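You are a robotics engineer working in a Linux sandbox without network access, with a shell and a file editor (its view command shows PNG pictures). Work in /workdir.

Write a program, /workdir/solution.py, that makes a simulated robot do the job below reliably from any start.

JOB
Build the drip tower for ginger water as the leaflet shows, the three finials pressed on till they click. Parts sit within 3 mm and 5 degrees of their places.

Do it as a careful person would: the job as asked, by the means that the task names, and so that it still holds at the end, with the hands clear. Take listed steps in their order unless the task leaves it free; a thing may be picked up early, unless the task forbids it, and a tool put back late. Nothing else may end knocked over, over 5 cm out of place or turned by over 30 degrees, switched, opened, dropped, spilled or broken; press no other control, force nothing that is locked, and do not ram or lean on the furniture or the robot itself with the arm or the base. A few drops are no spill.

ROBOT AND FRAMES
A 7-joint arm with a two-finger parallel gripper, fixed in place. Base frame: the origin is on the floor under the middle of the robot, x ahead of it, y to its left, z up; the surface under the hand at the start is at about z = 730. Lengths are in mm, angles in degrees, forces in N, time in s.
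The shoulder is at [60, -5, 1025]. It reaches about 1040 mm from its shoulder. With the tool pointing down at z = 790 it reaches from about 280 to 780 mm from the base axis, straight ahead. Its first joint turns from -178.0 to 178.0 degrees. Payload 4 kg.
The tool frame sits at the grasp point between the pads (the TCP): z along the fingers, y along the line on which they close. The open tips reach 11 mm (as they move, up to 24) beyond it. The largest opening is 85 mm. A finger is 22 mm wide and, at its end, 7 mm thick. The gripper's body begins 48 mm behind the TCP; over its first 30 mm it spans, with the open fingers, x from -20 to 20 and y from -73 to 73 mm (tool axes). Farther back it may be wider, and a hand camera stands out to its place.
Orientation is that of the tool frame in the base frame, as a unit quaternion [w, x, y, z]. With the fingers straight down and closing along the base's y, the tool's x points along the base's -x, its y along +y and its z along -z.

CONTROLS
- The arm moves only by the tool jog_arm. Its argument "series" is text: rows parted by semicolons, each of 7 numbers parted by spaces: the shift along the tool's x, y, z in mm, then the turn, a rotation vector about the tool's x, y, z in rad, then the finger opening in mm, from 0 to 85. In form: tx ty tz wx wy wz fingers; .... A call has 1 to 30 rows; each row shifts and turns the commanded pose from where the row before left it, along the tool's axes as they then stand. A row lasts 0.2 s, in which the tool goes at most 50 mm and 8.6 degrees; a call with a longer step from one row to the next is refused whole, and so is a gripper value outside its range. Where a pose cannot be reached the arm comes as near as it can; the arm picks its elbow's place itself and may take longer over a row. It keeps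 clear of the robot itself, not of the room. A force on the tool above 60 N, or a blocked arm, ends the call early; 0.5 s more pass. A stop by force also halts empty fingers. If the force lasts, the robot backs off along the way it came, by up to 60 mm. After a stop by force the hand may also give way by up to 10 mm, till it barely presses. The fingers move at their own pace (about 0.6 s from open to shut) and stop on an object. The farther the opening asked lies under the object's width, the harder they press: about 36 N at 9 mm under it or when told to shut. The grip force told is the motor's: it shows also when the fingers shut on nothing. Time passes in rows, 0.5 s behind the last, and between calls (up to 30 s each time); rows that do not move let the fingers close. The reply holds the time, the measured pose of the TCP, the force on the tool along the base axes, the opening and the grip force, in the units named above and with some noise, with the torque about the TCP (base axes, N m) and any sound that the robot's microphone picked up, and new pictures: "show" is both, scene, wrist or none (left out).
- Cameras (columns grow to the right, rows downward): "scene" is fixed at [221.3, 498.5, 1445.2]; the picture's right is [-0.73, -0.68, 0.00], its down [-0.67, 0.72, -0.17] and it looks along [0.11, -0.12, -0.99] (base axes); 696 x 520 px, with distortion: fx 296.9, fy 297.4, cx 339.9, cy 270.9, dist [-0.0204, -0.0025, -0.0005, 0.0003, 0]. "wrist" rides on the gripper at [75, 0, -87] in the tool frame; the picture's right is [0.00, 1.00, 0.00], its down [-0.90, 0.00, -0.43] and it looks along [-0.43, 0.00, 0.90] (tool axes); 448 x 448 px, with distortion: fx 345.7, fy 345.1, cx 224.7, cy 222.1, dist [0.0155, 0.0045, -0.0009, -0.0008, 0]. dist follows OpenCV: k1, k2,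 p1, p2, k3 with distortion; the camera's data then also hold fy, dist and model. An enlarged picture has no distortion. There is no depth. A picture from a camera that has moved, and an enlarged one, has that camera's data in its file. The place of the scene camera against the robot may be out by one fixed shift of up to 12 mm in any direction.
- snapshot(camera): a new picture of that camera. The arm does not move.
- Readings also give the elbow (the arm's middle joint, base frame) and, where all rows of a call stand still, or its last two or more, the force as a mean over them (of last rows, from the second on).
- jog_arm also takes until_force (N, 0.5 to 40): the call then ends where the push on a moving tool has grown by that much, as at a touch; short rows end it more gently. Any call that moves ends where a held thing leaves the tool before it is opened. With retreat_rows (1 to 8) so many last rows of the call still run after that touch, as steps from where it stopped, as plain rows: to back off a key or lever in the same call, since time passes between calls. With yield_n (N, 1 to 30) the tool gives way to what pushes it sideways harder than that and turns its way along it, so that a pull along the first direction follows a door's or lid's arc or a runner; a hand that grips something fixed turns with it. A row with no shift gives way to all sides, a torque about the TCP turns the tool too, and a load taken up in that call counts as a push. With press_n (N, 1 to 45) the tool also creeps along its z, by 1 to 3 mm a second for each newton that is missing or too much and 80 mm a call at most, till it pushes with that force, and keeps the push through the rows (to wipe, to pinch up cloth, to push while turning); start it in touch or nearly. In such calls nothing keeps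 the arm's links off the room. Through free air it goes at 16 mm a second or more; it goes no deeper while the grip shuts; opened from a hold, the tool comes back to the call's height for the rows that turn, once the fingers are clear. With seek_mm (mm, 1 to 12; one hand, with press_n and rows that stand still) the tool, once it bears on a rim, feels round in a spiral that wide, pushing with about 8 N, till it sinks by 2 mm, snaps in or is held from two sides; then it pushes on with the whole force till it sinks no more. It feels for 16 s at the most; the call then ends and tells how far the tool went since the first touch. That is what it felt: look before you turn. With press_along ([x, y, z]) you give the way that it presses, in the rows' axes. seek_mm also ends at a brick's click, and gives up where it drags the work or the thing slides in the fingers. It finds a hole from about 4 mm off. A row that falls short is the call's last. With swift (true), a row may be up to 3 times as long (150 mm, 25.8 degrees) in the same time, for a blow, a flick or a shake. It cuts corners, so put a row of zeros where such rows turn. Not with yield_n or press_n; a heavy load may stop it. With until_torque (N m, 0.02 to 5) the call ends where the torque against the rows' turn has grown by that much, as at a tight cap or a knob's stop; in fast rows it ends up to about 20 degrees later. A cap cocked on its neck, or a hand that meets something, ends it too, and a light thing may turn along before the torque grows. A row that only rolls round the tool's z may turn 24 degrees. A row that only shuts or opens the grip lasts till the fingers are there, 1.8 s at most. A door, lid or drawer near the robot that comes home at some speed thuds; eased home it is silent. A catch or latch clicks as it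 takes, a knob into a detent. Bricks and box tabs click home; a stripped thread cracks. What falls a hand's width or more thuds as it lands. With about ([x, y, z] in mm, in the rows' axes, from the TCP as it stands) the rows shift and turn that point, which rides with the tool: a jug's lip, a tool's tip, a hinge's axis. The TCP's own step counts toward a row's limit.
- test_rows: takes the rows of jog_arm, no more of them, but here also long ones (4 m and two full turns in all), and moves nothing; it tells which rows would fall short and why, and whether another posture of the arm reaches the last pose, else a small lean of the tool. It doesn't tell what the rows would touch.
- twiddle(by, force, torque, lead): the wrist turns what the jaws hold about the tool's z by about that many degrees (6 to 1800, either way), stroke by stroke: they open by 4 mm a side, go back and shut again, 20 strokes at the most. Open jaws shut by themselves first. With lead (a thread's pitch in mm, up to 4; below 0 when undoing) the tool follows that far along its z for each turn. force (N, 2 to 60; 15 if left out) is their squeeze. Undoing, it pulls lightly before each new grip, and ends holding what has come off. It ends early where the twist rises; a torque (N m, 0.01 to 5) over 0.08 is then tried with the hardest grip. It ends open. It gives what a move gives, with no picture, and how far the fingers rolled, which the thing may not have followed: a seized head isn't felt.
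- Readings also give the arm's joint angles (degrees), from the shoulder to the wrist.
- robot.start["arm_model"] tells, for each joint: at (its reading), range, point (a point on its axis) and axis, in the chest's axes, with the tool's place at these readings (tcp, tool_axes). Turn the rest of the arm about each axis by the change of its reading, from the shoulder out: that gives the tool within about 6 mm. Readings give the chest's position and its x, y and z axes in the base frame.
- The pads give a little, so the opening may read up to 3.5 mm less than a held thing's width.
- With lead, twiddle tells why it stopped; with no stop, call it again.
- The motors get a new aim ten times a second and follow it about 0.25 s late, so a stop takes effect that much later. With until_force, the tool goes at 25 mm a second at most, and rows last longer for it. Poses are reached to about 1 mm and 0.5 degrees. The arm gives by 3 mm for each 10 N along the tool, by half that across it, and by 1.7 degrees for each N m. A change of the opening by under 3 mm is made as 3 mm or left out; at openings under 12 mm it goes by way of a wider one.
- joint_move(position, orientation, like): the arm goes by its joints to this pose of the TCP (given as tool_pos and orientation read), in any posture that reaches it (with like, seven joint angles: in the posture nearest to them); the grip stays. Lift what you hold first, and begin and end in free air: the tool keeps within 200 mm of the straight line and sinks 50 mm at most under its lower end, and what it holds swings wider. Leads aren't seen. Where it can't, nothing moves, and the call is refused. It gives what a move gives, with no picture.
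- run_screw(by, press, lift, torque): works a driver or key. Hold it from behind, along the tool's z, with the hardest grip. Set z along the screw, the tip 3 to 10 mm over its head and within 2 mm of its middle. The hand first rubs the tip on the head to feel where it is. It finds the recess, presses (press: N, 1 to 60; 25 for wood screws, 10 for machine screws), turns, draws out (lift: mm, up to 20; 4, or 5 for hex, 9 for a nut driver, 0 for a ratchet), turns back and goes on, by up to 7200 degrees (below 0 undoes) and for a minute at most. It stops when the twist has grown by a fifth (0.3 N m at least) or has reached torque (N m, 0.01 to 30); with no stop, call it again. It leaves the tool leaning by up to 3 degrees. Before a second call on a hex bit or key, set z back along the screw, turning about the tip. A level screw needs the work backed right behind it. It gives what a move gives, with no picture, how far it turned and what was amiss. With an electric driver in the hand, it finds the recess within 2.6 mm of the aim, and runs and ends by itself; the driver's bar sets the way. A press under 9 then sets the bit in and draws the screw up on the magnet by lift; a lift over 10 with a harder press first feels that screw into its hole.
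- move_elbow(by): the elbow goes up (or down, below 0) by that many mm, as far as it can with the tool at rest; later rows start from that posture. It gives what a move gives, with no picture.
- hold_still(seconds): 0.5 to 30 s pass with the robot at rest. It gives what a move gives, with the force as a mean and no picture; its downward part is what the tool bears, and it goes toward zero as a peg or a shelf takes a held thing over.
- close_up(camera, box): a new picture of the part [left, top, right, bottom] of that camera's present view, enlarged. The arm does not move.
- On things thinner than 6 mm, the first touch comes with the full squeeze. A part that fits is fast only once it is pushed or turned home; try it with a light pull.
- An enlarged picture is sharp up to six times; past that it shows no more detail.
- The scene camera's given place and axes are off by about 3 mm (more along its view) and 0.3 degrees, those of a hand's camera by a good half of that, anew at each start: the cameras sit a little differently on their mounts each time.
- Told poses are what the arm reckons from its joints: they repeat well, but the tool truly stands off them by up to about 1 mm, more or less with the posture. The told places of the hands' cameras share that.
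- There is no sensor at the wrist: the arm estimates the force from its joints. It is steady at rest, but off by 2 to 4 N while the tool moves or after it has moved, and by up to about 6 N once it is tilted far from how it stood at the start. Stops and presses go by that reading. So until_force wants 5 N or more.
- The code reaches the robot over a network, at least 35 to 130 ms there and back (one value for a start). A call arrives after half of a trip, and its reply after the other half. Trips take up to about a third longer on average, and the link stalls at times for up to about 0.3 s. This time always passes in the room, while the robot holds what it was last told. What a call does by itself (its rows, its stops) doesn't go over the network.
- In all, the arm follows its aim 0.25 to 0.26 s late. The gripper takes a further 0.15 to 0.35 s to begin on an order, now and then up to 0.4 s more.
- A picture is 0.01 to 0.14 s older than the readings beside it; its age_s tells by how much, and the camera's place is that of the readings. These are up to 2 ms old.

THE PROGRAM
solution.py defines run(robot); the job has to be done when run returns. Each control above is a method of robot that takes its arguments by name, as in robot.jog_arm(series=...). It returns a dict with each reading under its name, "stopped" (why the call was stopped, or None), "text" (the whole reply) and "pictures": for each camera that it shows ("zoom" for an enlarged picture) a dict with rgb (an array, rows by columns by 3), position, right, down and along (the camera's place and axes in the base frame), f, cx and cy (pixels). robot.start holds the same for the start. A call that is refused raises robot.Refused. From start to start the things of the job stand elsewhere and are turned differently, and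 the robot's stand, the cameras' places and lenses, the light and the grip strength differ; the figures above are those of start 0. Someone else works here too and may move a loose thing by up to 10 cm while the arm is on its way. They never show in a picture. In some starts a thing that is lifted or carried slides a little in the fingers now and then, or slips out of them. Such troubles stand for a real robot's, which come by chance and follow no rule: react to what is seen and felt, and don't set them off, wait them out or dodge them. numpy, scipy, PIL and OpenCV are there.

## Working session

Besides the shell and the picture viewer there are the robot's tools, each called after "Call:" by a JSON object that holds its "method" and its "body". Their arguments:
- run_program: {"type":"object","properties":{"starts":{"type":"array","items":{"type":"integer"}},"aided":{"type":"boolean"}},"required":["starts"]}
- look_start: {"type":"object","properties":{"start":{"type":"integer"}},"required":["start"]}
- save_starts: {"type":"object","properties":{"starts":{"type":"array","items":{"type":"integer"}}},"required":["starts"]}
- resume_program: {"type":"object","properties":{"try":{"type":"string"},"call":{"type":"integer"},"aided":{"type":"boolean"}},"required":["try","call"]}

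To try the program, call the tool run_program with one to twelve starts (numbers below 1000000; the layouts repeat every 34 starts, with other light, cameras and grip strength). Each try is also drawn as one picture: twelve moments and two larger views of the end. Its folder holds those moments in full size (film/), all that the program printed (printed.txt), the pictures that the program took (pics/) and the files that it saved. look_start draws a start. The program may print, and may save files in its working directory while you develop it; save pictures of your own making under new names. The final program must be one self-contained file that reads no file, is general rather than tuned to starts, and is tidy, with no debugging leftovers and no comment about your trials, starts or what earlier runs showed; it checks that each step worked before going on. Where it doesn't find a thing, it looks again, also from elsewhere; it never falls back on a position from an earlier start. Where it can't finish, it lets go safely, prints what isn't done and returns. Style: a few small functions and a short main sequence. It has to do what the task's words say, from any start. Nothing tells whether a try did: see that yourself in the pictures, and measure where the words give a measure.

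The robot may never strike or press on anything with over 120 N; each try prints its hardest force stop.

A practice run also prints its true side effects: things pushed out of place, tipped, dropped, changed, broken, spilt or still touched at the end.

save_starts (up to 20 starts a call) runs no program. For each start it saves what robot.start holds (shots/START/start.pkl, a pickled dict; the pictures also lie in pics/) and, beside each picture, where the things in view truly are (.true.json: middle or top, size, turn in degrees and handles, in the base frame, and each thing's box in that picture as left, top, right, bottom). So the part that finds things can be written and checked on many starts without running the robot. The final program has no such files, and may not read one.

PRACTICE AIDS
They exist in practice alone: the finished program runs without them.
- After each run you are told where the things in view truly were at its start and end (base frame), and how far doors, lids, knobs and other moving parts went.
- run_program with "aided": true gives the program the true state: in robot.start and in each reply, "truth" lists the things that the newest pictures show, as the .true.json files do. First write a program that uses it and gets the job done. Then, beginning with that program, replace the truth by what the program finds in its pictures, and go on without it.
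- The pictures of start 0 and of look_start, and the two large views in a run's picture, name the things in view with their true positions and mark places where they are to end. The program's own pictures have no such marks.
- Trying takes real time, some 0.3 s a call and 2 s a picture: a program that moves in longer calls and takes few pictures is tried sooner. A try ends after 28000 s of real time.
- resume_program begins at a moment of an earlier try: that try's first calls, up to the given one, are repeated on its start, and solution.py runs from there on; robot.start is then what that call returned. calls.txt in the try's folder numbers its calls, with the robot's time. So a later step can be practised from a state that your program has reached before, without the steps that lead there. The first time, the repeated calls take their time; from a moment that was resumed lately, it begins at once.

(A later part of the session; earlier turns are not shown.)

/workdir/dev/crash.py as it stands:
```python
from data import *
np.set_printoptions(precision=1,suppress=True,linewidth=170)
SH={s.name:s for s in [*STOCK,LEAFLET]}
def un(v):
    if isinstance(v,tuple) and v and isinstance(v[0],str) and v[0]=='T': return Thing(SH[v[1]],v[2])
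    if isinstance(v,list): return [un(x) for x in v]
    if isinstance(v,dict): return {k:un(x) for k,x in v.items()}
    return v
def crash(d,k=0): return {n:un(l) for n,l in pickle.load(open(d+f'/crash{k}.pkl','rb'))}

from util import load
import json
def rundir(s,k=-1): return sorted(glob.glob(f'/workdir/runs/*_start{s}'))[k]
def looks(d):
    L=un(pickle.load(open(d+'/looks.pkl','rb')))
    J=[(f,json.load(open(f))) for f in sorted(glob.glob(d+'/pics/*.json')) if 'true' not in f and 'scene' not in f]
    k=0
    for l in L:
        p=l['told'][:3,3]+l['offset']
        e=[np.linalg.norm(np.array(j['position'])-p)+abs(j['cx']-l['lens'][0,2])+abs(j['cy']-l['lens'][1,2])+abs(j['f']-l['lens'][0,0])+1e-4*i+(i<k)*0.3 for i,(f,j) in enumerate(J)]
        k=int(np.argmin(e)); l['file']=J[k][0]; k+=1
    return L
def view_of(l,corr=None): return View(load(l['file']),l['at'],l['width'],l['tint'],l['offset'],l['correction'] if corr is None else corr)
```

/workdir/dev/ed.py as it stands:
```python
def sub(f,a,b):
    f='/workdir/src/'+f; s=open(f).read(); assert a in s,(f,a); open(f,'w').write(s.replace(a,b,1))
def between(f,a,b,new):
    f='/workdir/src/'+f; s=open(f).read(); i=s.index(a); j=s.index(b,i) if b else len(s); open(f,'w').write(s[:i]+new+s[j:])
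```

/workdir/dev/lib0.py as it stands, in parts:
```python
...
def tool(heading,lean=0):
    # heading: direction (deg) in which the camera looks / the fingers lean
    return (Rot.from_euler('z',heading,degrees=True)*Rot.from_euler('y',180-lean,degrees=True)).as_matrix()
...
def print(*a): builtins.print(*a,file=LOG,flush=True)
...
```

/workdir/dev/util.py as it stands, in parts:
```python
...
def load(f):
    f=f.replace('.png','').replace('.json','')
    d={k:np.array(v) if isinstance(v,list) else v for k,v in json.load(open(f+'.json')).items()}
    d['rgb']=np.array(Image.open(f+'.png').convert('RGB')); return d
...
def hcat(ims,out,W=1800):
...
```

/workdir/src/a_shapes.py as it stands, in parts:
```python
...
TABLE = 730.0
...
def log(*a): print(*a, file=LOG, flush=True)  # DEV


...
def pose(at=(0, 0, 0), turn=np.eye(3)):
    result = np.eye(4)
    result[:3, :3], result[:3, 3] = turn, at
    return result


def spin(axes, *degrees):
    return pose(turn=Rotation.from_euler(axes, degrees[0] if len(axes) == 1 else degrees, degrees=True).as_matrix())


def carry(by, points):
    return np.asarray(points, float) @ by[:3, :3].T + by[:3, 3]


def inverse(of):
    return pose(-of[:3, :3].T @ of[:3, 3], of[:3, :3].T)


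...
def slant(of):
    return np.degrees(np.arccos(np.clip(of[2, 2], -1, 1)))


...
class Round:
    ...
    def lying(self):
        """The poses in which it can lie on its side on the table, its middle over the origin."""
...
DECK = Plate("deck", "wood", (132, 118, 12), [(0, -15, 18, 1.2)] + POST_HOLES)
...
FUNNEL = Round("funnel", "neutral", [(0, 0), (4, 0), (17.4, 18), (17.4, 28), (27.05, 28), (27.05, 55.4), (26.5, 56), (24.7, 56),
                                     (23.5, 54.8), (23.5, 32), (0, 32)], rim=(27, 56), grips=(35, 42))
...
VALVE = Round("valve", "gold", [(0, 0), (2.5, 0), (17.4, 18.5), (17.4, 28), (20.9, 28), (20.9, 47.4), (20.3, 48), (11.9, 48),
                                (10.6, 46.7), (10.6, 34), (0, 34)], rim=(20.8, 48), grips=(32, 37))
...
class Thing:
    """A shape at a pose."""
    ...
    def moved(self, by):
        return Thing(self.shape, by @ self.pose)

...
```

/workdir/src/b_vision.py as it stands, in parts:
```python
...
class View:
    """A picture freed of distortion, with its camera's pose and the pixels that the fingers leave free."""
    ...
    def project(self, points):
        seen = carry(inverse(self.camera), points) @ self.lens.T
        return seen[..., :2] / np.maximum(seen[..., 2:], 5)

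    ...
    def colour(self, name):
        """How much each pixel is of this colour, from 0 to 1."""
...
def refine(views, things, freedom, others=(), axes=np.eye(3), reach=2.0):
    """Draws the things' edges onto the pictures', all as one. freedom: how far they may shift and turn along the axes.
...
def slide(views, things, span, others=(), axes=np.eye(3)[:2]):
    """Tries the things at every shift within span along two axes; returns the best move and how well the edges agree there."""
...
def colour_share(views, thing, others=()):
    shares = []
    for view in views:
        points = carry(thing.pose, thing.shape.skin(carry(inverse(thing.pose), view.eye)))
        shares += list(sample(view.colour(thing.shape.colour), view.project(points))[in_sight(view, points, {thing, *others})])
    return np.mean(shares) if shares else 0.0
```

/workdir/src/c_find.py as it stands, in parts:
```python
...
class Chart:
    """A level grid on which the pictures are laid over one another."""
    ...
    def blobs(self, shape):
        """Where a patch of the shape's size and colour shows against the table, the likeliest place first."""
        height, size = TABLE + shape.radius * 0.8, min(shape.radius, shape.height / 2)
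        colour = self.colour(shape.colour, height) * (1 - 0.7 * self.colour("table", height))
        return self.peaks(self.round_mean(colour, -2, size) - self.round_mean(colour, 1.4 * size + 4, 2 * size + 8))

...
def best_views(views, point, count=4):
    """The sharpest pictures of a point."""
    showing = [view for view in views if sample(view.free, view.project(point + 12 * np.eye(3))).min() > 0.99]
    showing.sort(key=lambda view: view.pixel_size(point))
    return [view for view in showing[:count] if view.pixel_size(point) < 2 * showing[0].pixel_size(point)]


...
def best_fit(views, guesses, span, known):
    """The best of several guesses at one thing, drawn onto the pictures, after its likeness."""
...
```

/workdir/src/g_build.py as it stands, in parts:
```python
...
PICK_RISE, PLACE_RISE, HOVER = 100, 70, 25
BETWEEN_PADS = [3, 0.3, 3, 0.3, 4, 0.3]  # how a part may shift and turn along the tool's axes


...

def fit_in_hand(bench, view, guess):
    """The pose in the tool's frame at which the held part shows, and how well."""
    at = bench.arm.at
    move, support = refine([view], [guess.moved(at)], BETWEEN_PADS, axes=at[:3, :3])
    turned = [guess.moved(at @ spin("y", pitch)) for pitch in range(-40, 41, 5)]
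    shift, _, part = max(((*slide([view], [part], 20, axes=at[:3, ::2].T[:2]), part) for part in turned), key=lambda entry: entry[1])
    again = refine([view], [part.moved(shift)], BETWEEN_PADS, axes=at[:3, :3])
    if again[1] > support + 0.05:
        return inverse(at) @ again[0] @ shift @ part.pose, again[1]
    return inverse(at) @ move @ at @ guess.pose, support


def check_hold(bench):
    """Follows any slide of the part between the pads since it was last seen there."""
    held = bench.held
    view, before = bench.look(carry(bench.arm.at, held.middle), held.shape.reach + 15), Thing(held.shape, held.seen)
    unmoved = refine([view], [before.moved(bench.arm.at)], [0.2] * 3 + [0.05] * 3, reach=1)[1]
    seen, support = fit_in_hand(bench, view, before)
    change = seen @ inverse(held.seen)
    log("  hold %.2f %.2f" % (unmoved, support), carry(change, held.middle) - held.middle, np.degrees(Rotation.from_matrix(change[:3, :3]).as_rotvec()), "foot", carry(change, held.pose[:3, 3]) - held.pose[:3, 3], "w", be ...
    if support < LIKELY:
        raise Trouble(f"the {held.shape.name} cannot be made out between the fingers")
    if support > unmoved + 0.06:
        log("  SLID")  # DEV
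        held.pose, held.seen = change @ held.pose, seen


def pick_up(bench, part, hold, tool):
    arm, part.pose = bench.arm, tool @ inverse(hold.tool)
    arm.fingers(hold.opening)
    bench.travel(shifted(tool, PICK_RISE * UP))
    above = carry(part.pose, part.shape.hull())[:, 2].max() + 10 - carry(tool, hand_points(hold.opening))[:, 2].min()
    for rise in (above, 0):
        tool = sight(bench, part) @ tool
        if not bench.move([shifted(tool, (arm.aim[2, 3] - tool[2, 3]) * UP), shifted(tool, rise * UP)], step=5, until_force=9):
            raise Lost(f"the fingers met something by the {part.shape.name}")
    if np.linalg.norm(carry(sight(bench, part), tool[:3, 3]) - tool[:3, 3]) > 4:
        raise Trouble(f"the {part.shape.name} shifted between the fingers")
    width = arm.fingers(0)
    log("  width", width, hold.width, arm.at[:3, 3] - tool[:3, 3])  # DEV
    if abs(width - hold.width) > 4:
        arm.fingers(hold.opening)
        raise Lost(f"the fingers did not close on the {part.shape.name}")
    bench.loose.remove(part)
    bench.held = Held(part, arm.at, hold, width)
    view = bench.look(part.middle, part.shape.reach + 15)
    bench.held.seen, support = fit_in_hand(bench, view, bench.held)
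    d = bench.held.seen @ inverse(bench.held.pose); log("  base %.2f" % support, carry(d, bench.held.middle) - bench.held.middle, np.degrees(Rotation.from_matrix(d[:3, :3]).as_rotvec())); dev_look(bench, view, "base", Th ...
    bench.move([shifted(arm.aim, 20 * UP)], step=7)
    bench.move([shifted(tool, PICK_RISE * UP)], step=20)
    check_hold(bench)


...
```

View /workdir/v/a.png

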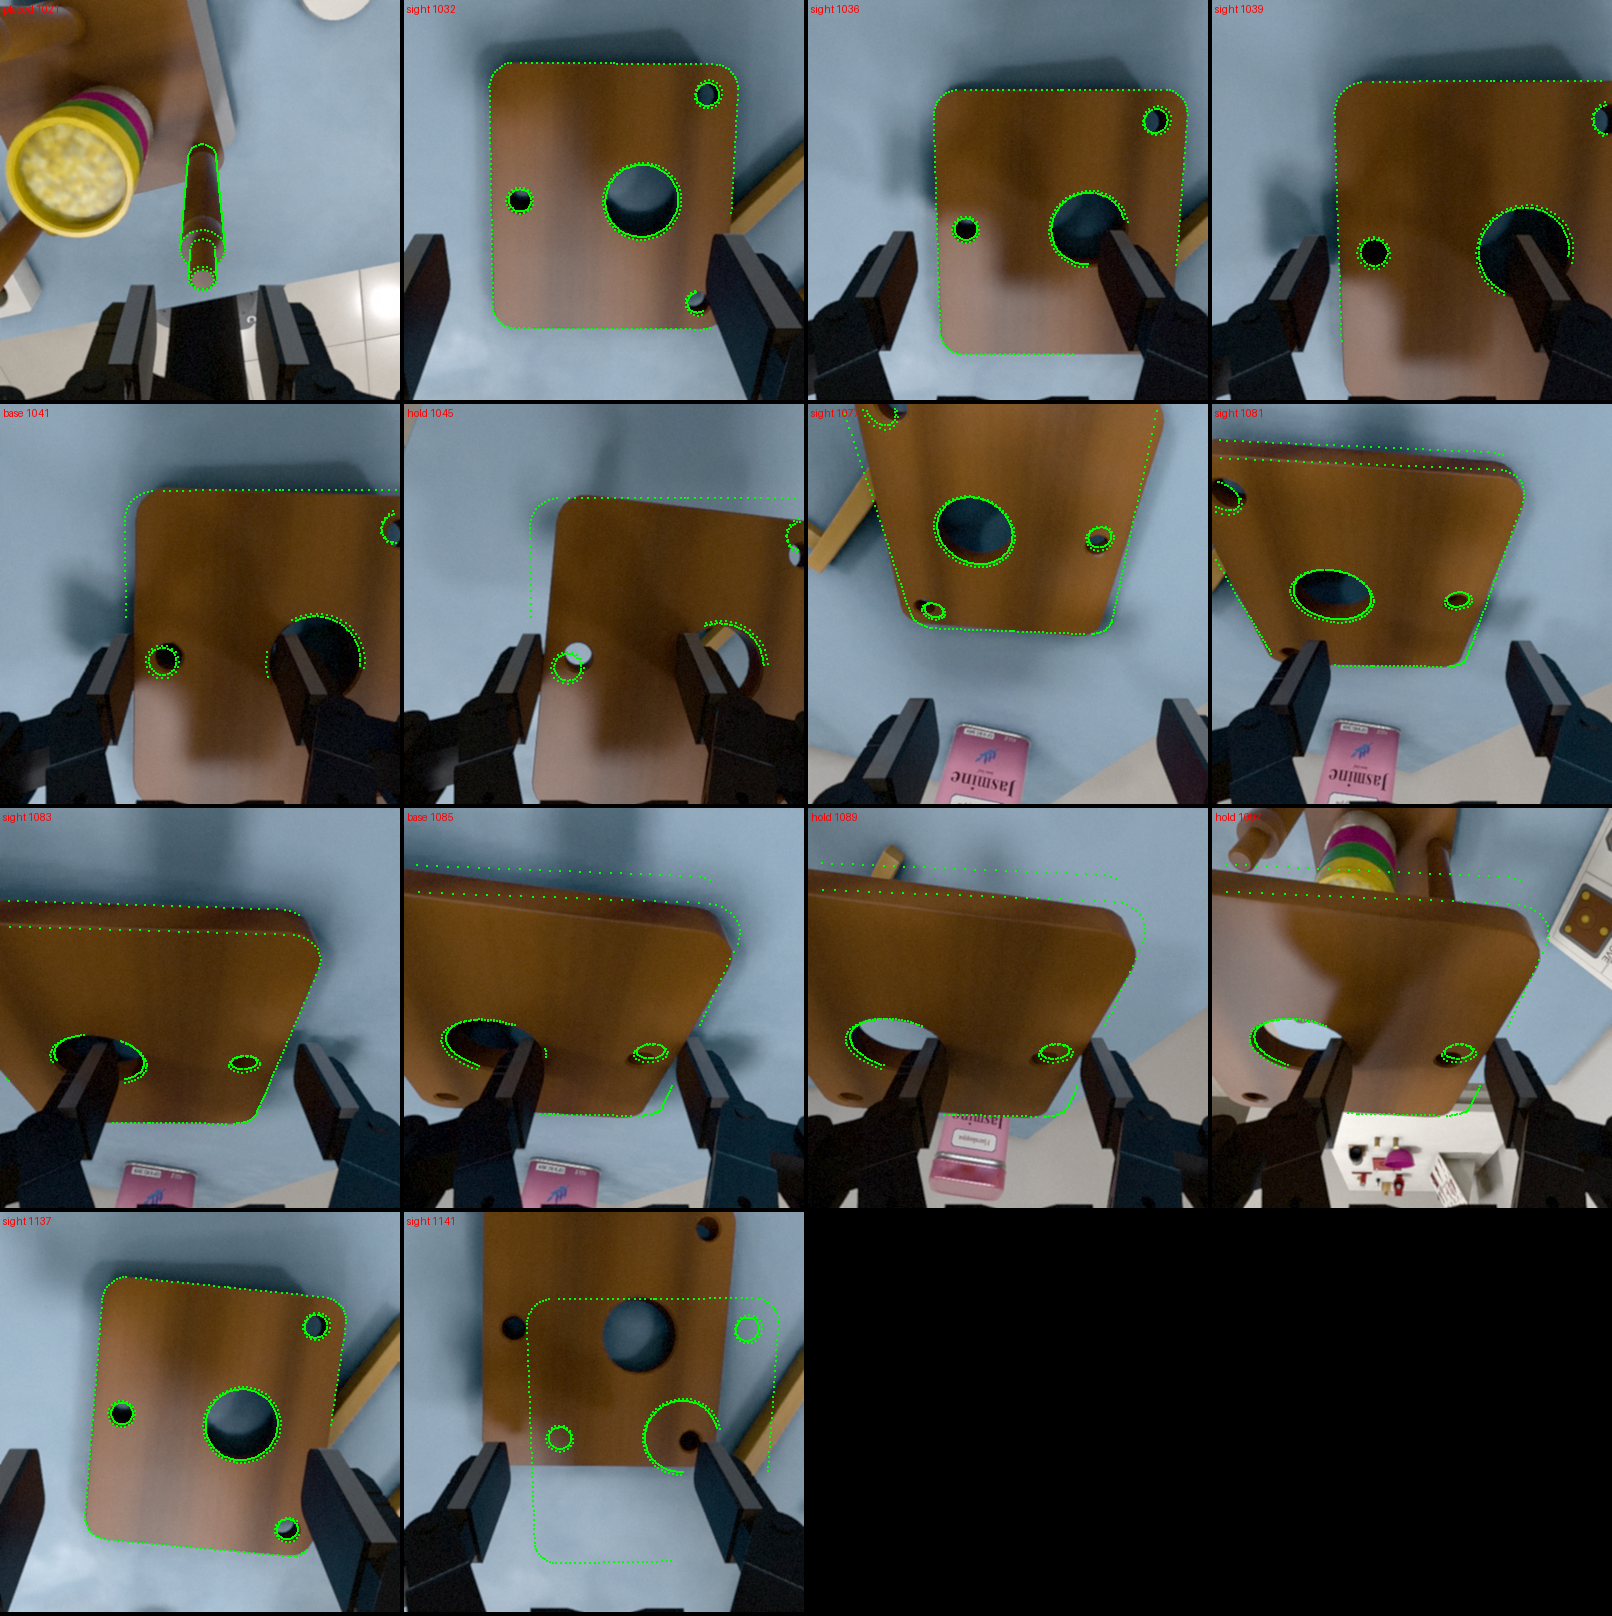

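```bash
cd /workdir/dev && python3 - <<'E'
from ed import *
between('g_build.py','def fit_in_hand(','def check_hold(','''def fit_in_hand(view, tool, guess):
    """The pose in the tool's frame at which the held part shows, and how well. Only a deck can shift across the pads."""
    freedom = [3, 3, 3, 3, 4, 4] if guess.shape is DECK else [3, 0.3, 3, 0.3, 4, 0.3]
    turned = [guess.moved(tool @ spin("y", pitch)) for pitch in range(-40, 41, 5)]
    shift, _, slid = max(((*slide([view], [part], 25, axes=tool[:3, [0, 2]].T), part) for part in turned), key=lambda entry: entry[1])
    starts = [(guess.moved(tool), 2, 0.05), (slid.moved(shift), 2, 0)]
    starts += [(guess.moved(tool @ spin("z", yaw)), 6, 0) for yaw in (-9, 0, 9) if guess.shape is DECK]
    fits = []
    for part, reach, bonus in starts:
        for reach in (reach, 2):
            move, support = refine([view], [part], freedom, axes=tool[:3, :3], reach=reach)
            part = part.moved(move)
        fits.append((support + bonus, inverse(tool) @ part.pose, support))
    return max(fits, key=lambda fit: fit[0])[1:]


''')
sub('g_build.py','fit_in_hand(bench, view, before)','fit_in_hand(view, bench.arm.at, before)')
sub('g_build.py','fit_in_hand(bench, view, bench.held)','fit_in_hand(view, arm.at, bench.held)')
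sub('g_build.py','''BETWEEN_PADS = [3, 0.3, 3, 0.3, 4, 0.3]  # how a part may shift and turn along the tool's axes
''','')
sub('g_build.py','''    if support > unmoved + 0.06:
        log("  SLID")  # DEV
        held.pose, held.seen = change @ held.pose, seen
''','''    if held.shape is DECK:
        held.pose = held.seen = seen
    elif support > unmoved + 0.06:
        log("  SLID")  # DEV
        held.pose, held.seen = change @ held.pose, seen
''')
E
cat > t12.py <<'E'
from crash import *
for s in (0,16,17):
  for l in looks(rundir(s)):
    if l['tag'] in('base','hold') and l['held'].shape is DECK:
        v=view_of(l); t=time.time(); g=l['held']
        p,sup=fit_in_hand(v,l['at'],g); c=p@inverse(g.pose)
        print(s,l['tag'],round(l['time']),'%.2f'%sup,carry(c,g.middle)-g.middle,Rotation.from_matrix(c[:3,:3]).as_rotvec(degrees=True),l['width'],'%.1fs'%(time.time()-t))
E
python3 t12.py; ls ../runs/023_start0/pics | grep wrist.png | cut -d_ -f1 | sort -n | tr '\n' ' '
```

```text
0 base 362 0.76 [0.1 0.4 0.1] [0.1 0.2 0.1] 59.2 0.5s
0 hold 366 0.67 [0.3 0.7 0.4] [0.5 0.4 0.2] 59.2 0.4s
0 hold 374 0.67 [0.2 0.3 0.6] [0.2 0.4 0.2] 59.2 0.4s
0 base 1041 0.75 [-1.4  2.5 -0.2] [ 0.  -0.7  2.1] 58.8 0.5s
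0 hold 1045 0.64 [-6.3  3.6  1.8] [ 1.  -4.7  6.8] 56.4 0.5s
0 base 1085 0.78 [ 5.2 -2.8 -2. ] [2.  0.9 5.3] 57.1 0.5s
0 hold 1089 0.75 [ 5.2 -3.4 -1.8] [1.8 0.7 5.5] 57.1 0.5s
0 hold 1097 0.58 [ 5.1 -3.  -1.8] [1.9 0.6 5.5] 57.1 0.5s
0 base 1224 0.66 [-0.2  2.1  0.2] [-0.1 -0.1 -0. ] 28.7 0.5s
0 hold 1227 0.61 [-0.3  3.1  1.6] [ 0.2 -0.  -0.1] 28.7 0.5s
0 base 1268 0.67 [-1.7 -0.3 -0.4] [ 0.1  0.4 -1.7] 29.6 0.5s
0 hold 1271 0.59 [-1.9 -0.2  0. ] [-0.2  0.5 -1.7] 29.6 0.5s
0 hold 1279 0.61 [-2.1 -0.1 -0.2] [ 0.1 -0.2 -1.7] 29.6 0.5s
16 base 329 0.76 [ 0.3  0.9 -0.2] [-0.2 -0.1  0.1] 51.1 0.6s
16 hold 332 0.74 [0.4 0.9 0.1] [ 0.1 -0.1  0.1] 51.1 0.5s
16 hold 337 0.74 [-0.2  1.  -0.1] [ 0.2 -0.2  0.3] 51.1 0.6s
16 base 687 0.75 [0.3 0.2 0.1] [-0.1 -0.1 -0.1] 51.1 0.5s
16 hold 691 0.73 [0.1 0.4 0.2] [-0.4 -0.2 -0.1] 51.1 0.5s
16 hold 698 0.74 [-0.   0.3  0.2] [-0.  -0.3  0. ] 51.1 0.5s
17 base 320 0.73 [ 0.1 -0.4 -0. ] [-0.1 -0.1  0.1] 51.3 0.5s
17 hold 323 0.65 [ 0.2 -0.4 -0.2] [-0.2  0.2  0.2] 51.3 0.5s
17 hold 335 0.73 [ 0.2 -0.2  0.1] [0.2 0.1 0.2] 51.3 0.5s
000 004 006 008 011 013 015 018 020 022 025 027 030 032 034 037 250 253 256 259 262 266 269 272 275 278 281 285 288 291 294 341 344 347 350 353 356 359 362 366 369 372 375 378 381 384 701 704 707 711 714 717 720 723 726 729 732 735 738 741 744 929 932 935 938 942 945 948 951 954 957 960 963 966 969 972 988 991 994 997 1000 1004 1007 1010 1013 1016 1019 1022 1025 1028 1031 1058 1061 1064 1067 1070 1073 1076 1079 1082 1085 1088 1091 1094 1097 1100 1111 1114 1117 1120 1123 1126 1129 1132 1135 1138 1141 1144 1147 1150 1153 1188 1191 1194 1197 1200 1203 1206 1209 1212 1215 1218 1221 1224 1228 1231 1316 1319 1322 1325 1328 1331 1334 1337 1340 1343 1346 1349 1352 1355 1359 
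```

```bash
cd /workdir/dev && cat >> crash.py <<'E'
def surveys(d):
    """groups of wrist views of a run"""
    l=un(pickle.load(open(d+'/looks.pkl','rb')))[-1]
    fs=sorted(glob.glob(d+'/pics/*_wrist.png'),key=lambda f:int(f.split('/')[-1].split('_')[0]))[1:]
    ns=[int(f.split('/')[-1].split('_')[0]) for f in fs]
    groups=[[]]
    for i,f in enumerate(fs):
        if i and ns[i]-ns[i-1]>7: groups.append([])
        groups[-1].append(f)
    mount=inverse(l['at'])@l['told']
    def mk(f):
        p=load(f); told=pose(p['position']-l['offset'],Rotation.from_matrix(np.c_[p['right'],p['down'],p['along']]).as_matrix())
        return View(p,told@inverse(mount),70,l['tint'],l['offset'],l['correction'])
    return [lambda g=g:[mk(f) for f in g] for g in groups]
E
cat > t13.py <<'E'
from crash import *
d=rundir(0); S=surveys(d); ims=[]
for k,shape,spot,cr in ((0,FUNNEL,(218,356,751),0),(1,FUNNEL,(218,356,751),0),(5,VALVE,(103,638,748),8),(6,VALVE,(103,638,748),8)):
    V=S[k](); B=[x for x in crash(d,cr).values() if 'bench' in x][0]['bench']; known=B['tower']+B['loose']
    ch=Chart(V,(600,150),700)
    b=ch.blobs(shape); print(k,shape.name,b[:6,:2].tolist())
    bv=best_views(V,np.array(spot,float))
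    for v in bv:
        c=v.project(np.array(spot,float)).astype(int); ims.append(Image.fromarray(v.rgb.clip(0,255).astype('u1')).crop((c[0]-50,c[1]-50,c[0]+50,c[1]+50)).resize((300,300),Image.BICUBIC))
    col=ch.colour(shape.colour,TABLE+shape.radius*.8); i,j=int((spot[1]+550)/2),int((spot[0]+100)/2)
    ims.append(Image.fromarray((col[i-50:i+50,j-50:j+50]*255).astype('u1')).convert('RGB').resize((300,300)))
    g=[Thing(shape, pose([*spot[:2],0]) @ spin("z", yaw) @ rest) for rest in shape.lying() for yaw in range(0, 360, 15)]
    s,t=best_fit(V,g,14,known); print('  from truth %.2f'%s,t.middle,slant(t.pose),[round(slant(r)) for r in shape.lying()],'colour %.2f'%colour_share(bv,t,known))
hcat(ims,'../v/a.png',1530)
E
rm -f ../v/a.png; python3 t13.py
```

```text
0 funnel [[636.0, 282.0], [20.0, 276.0], [90.0, -422.0], [818.0, 510.0], [18.0, 846.0], [140.0, -120.0]]
  from truth 0.55 [219.6 356.7 751.6] 55.497524335496095 [51, 90] colour 1.00
1 funnel [[636.0, 282.0], [18.0, 276.0], [90.0, -422.0], [820.0, 508.0], [140.0, -120.0], [20.0, 846.0]]
  from truth 0.55 [219.3 356.6 752.1] 55.506697147732424 [51, 90] colour 1.00
5 valve [[98.0, 640.0], [728.0, 234.0], [524.0, 720.0], [-100.0, 758.0], [694.0, 590.0], [302.0, 460.0]]
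  from truth 0.25 [ 97.4 651.2 747.4] 51.59624593013694 [70, 90, 51] colour 0.84
6 valve [[96.0, 640.0], [106.0, -162.0], [728.0, 236.0], [530.0, 414.0], [526.0, 718.0], [196.0, 78.0]]
  from truth 0.22 [100.2 649.9 747.1] 51.324323979001534 [70, 90, 51] colour 0.83
```

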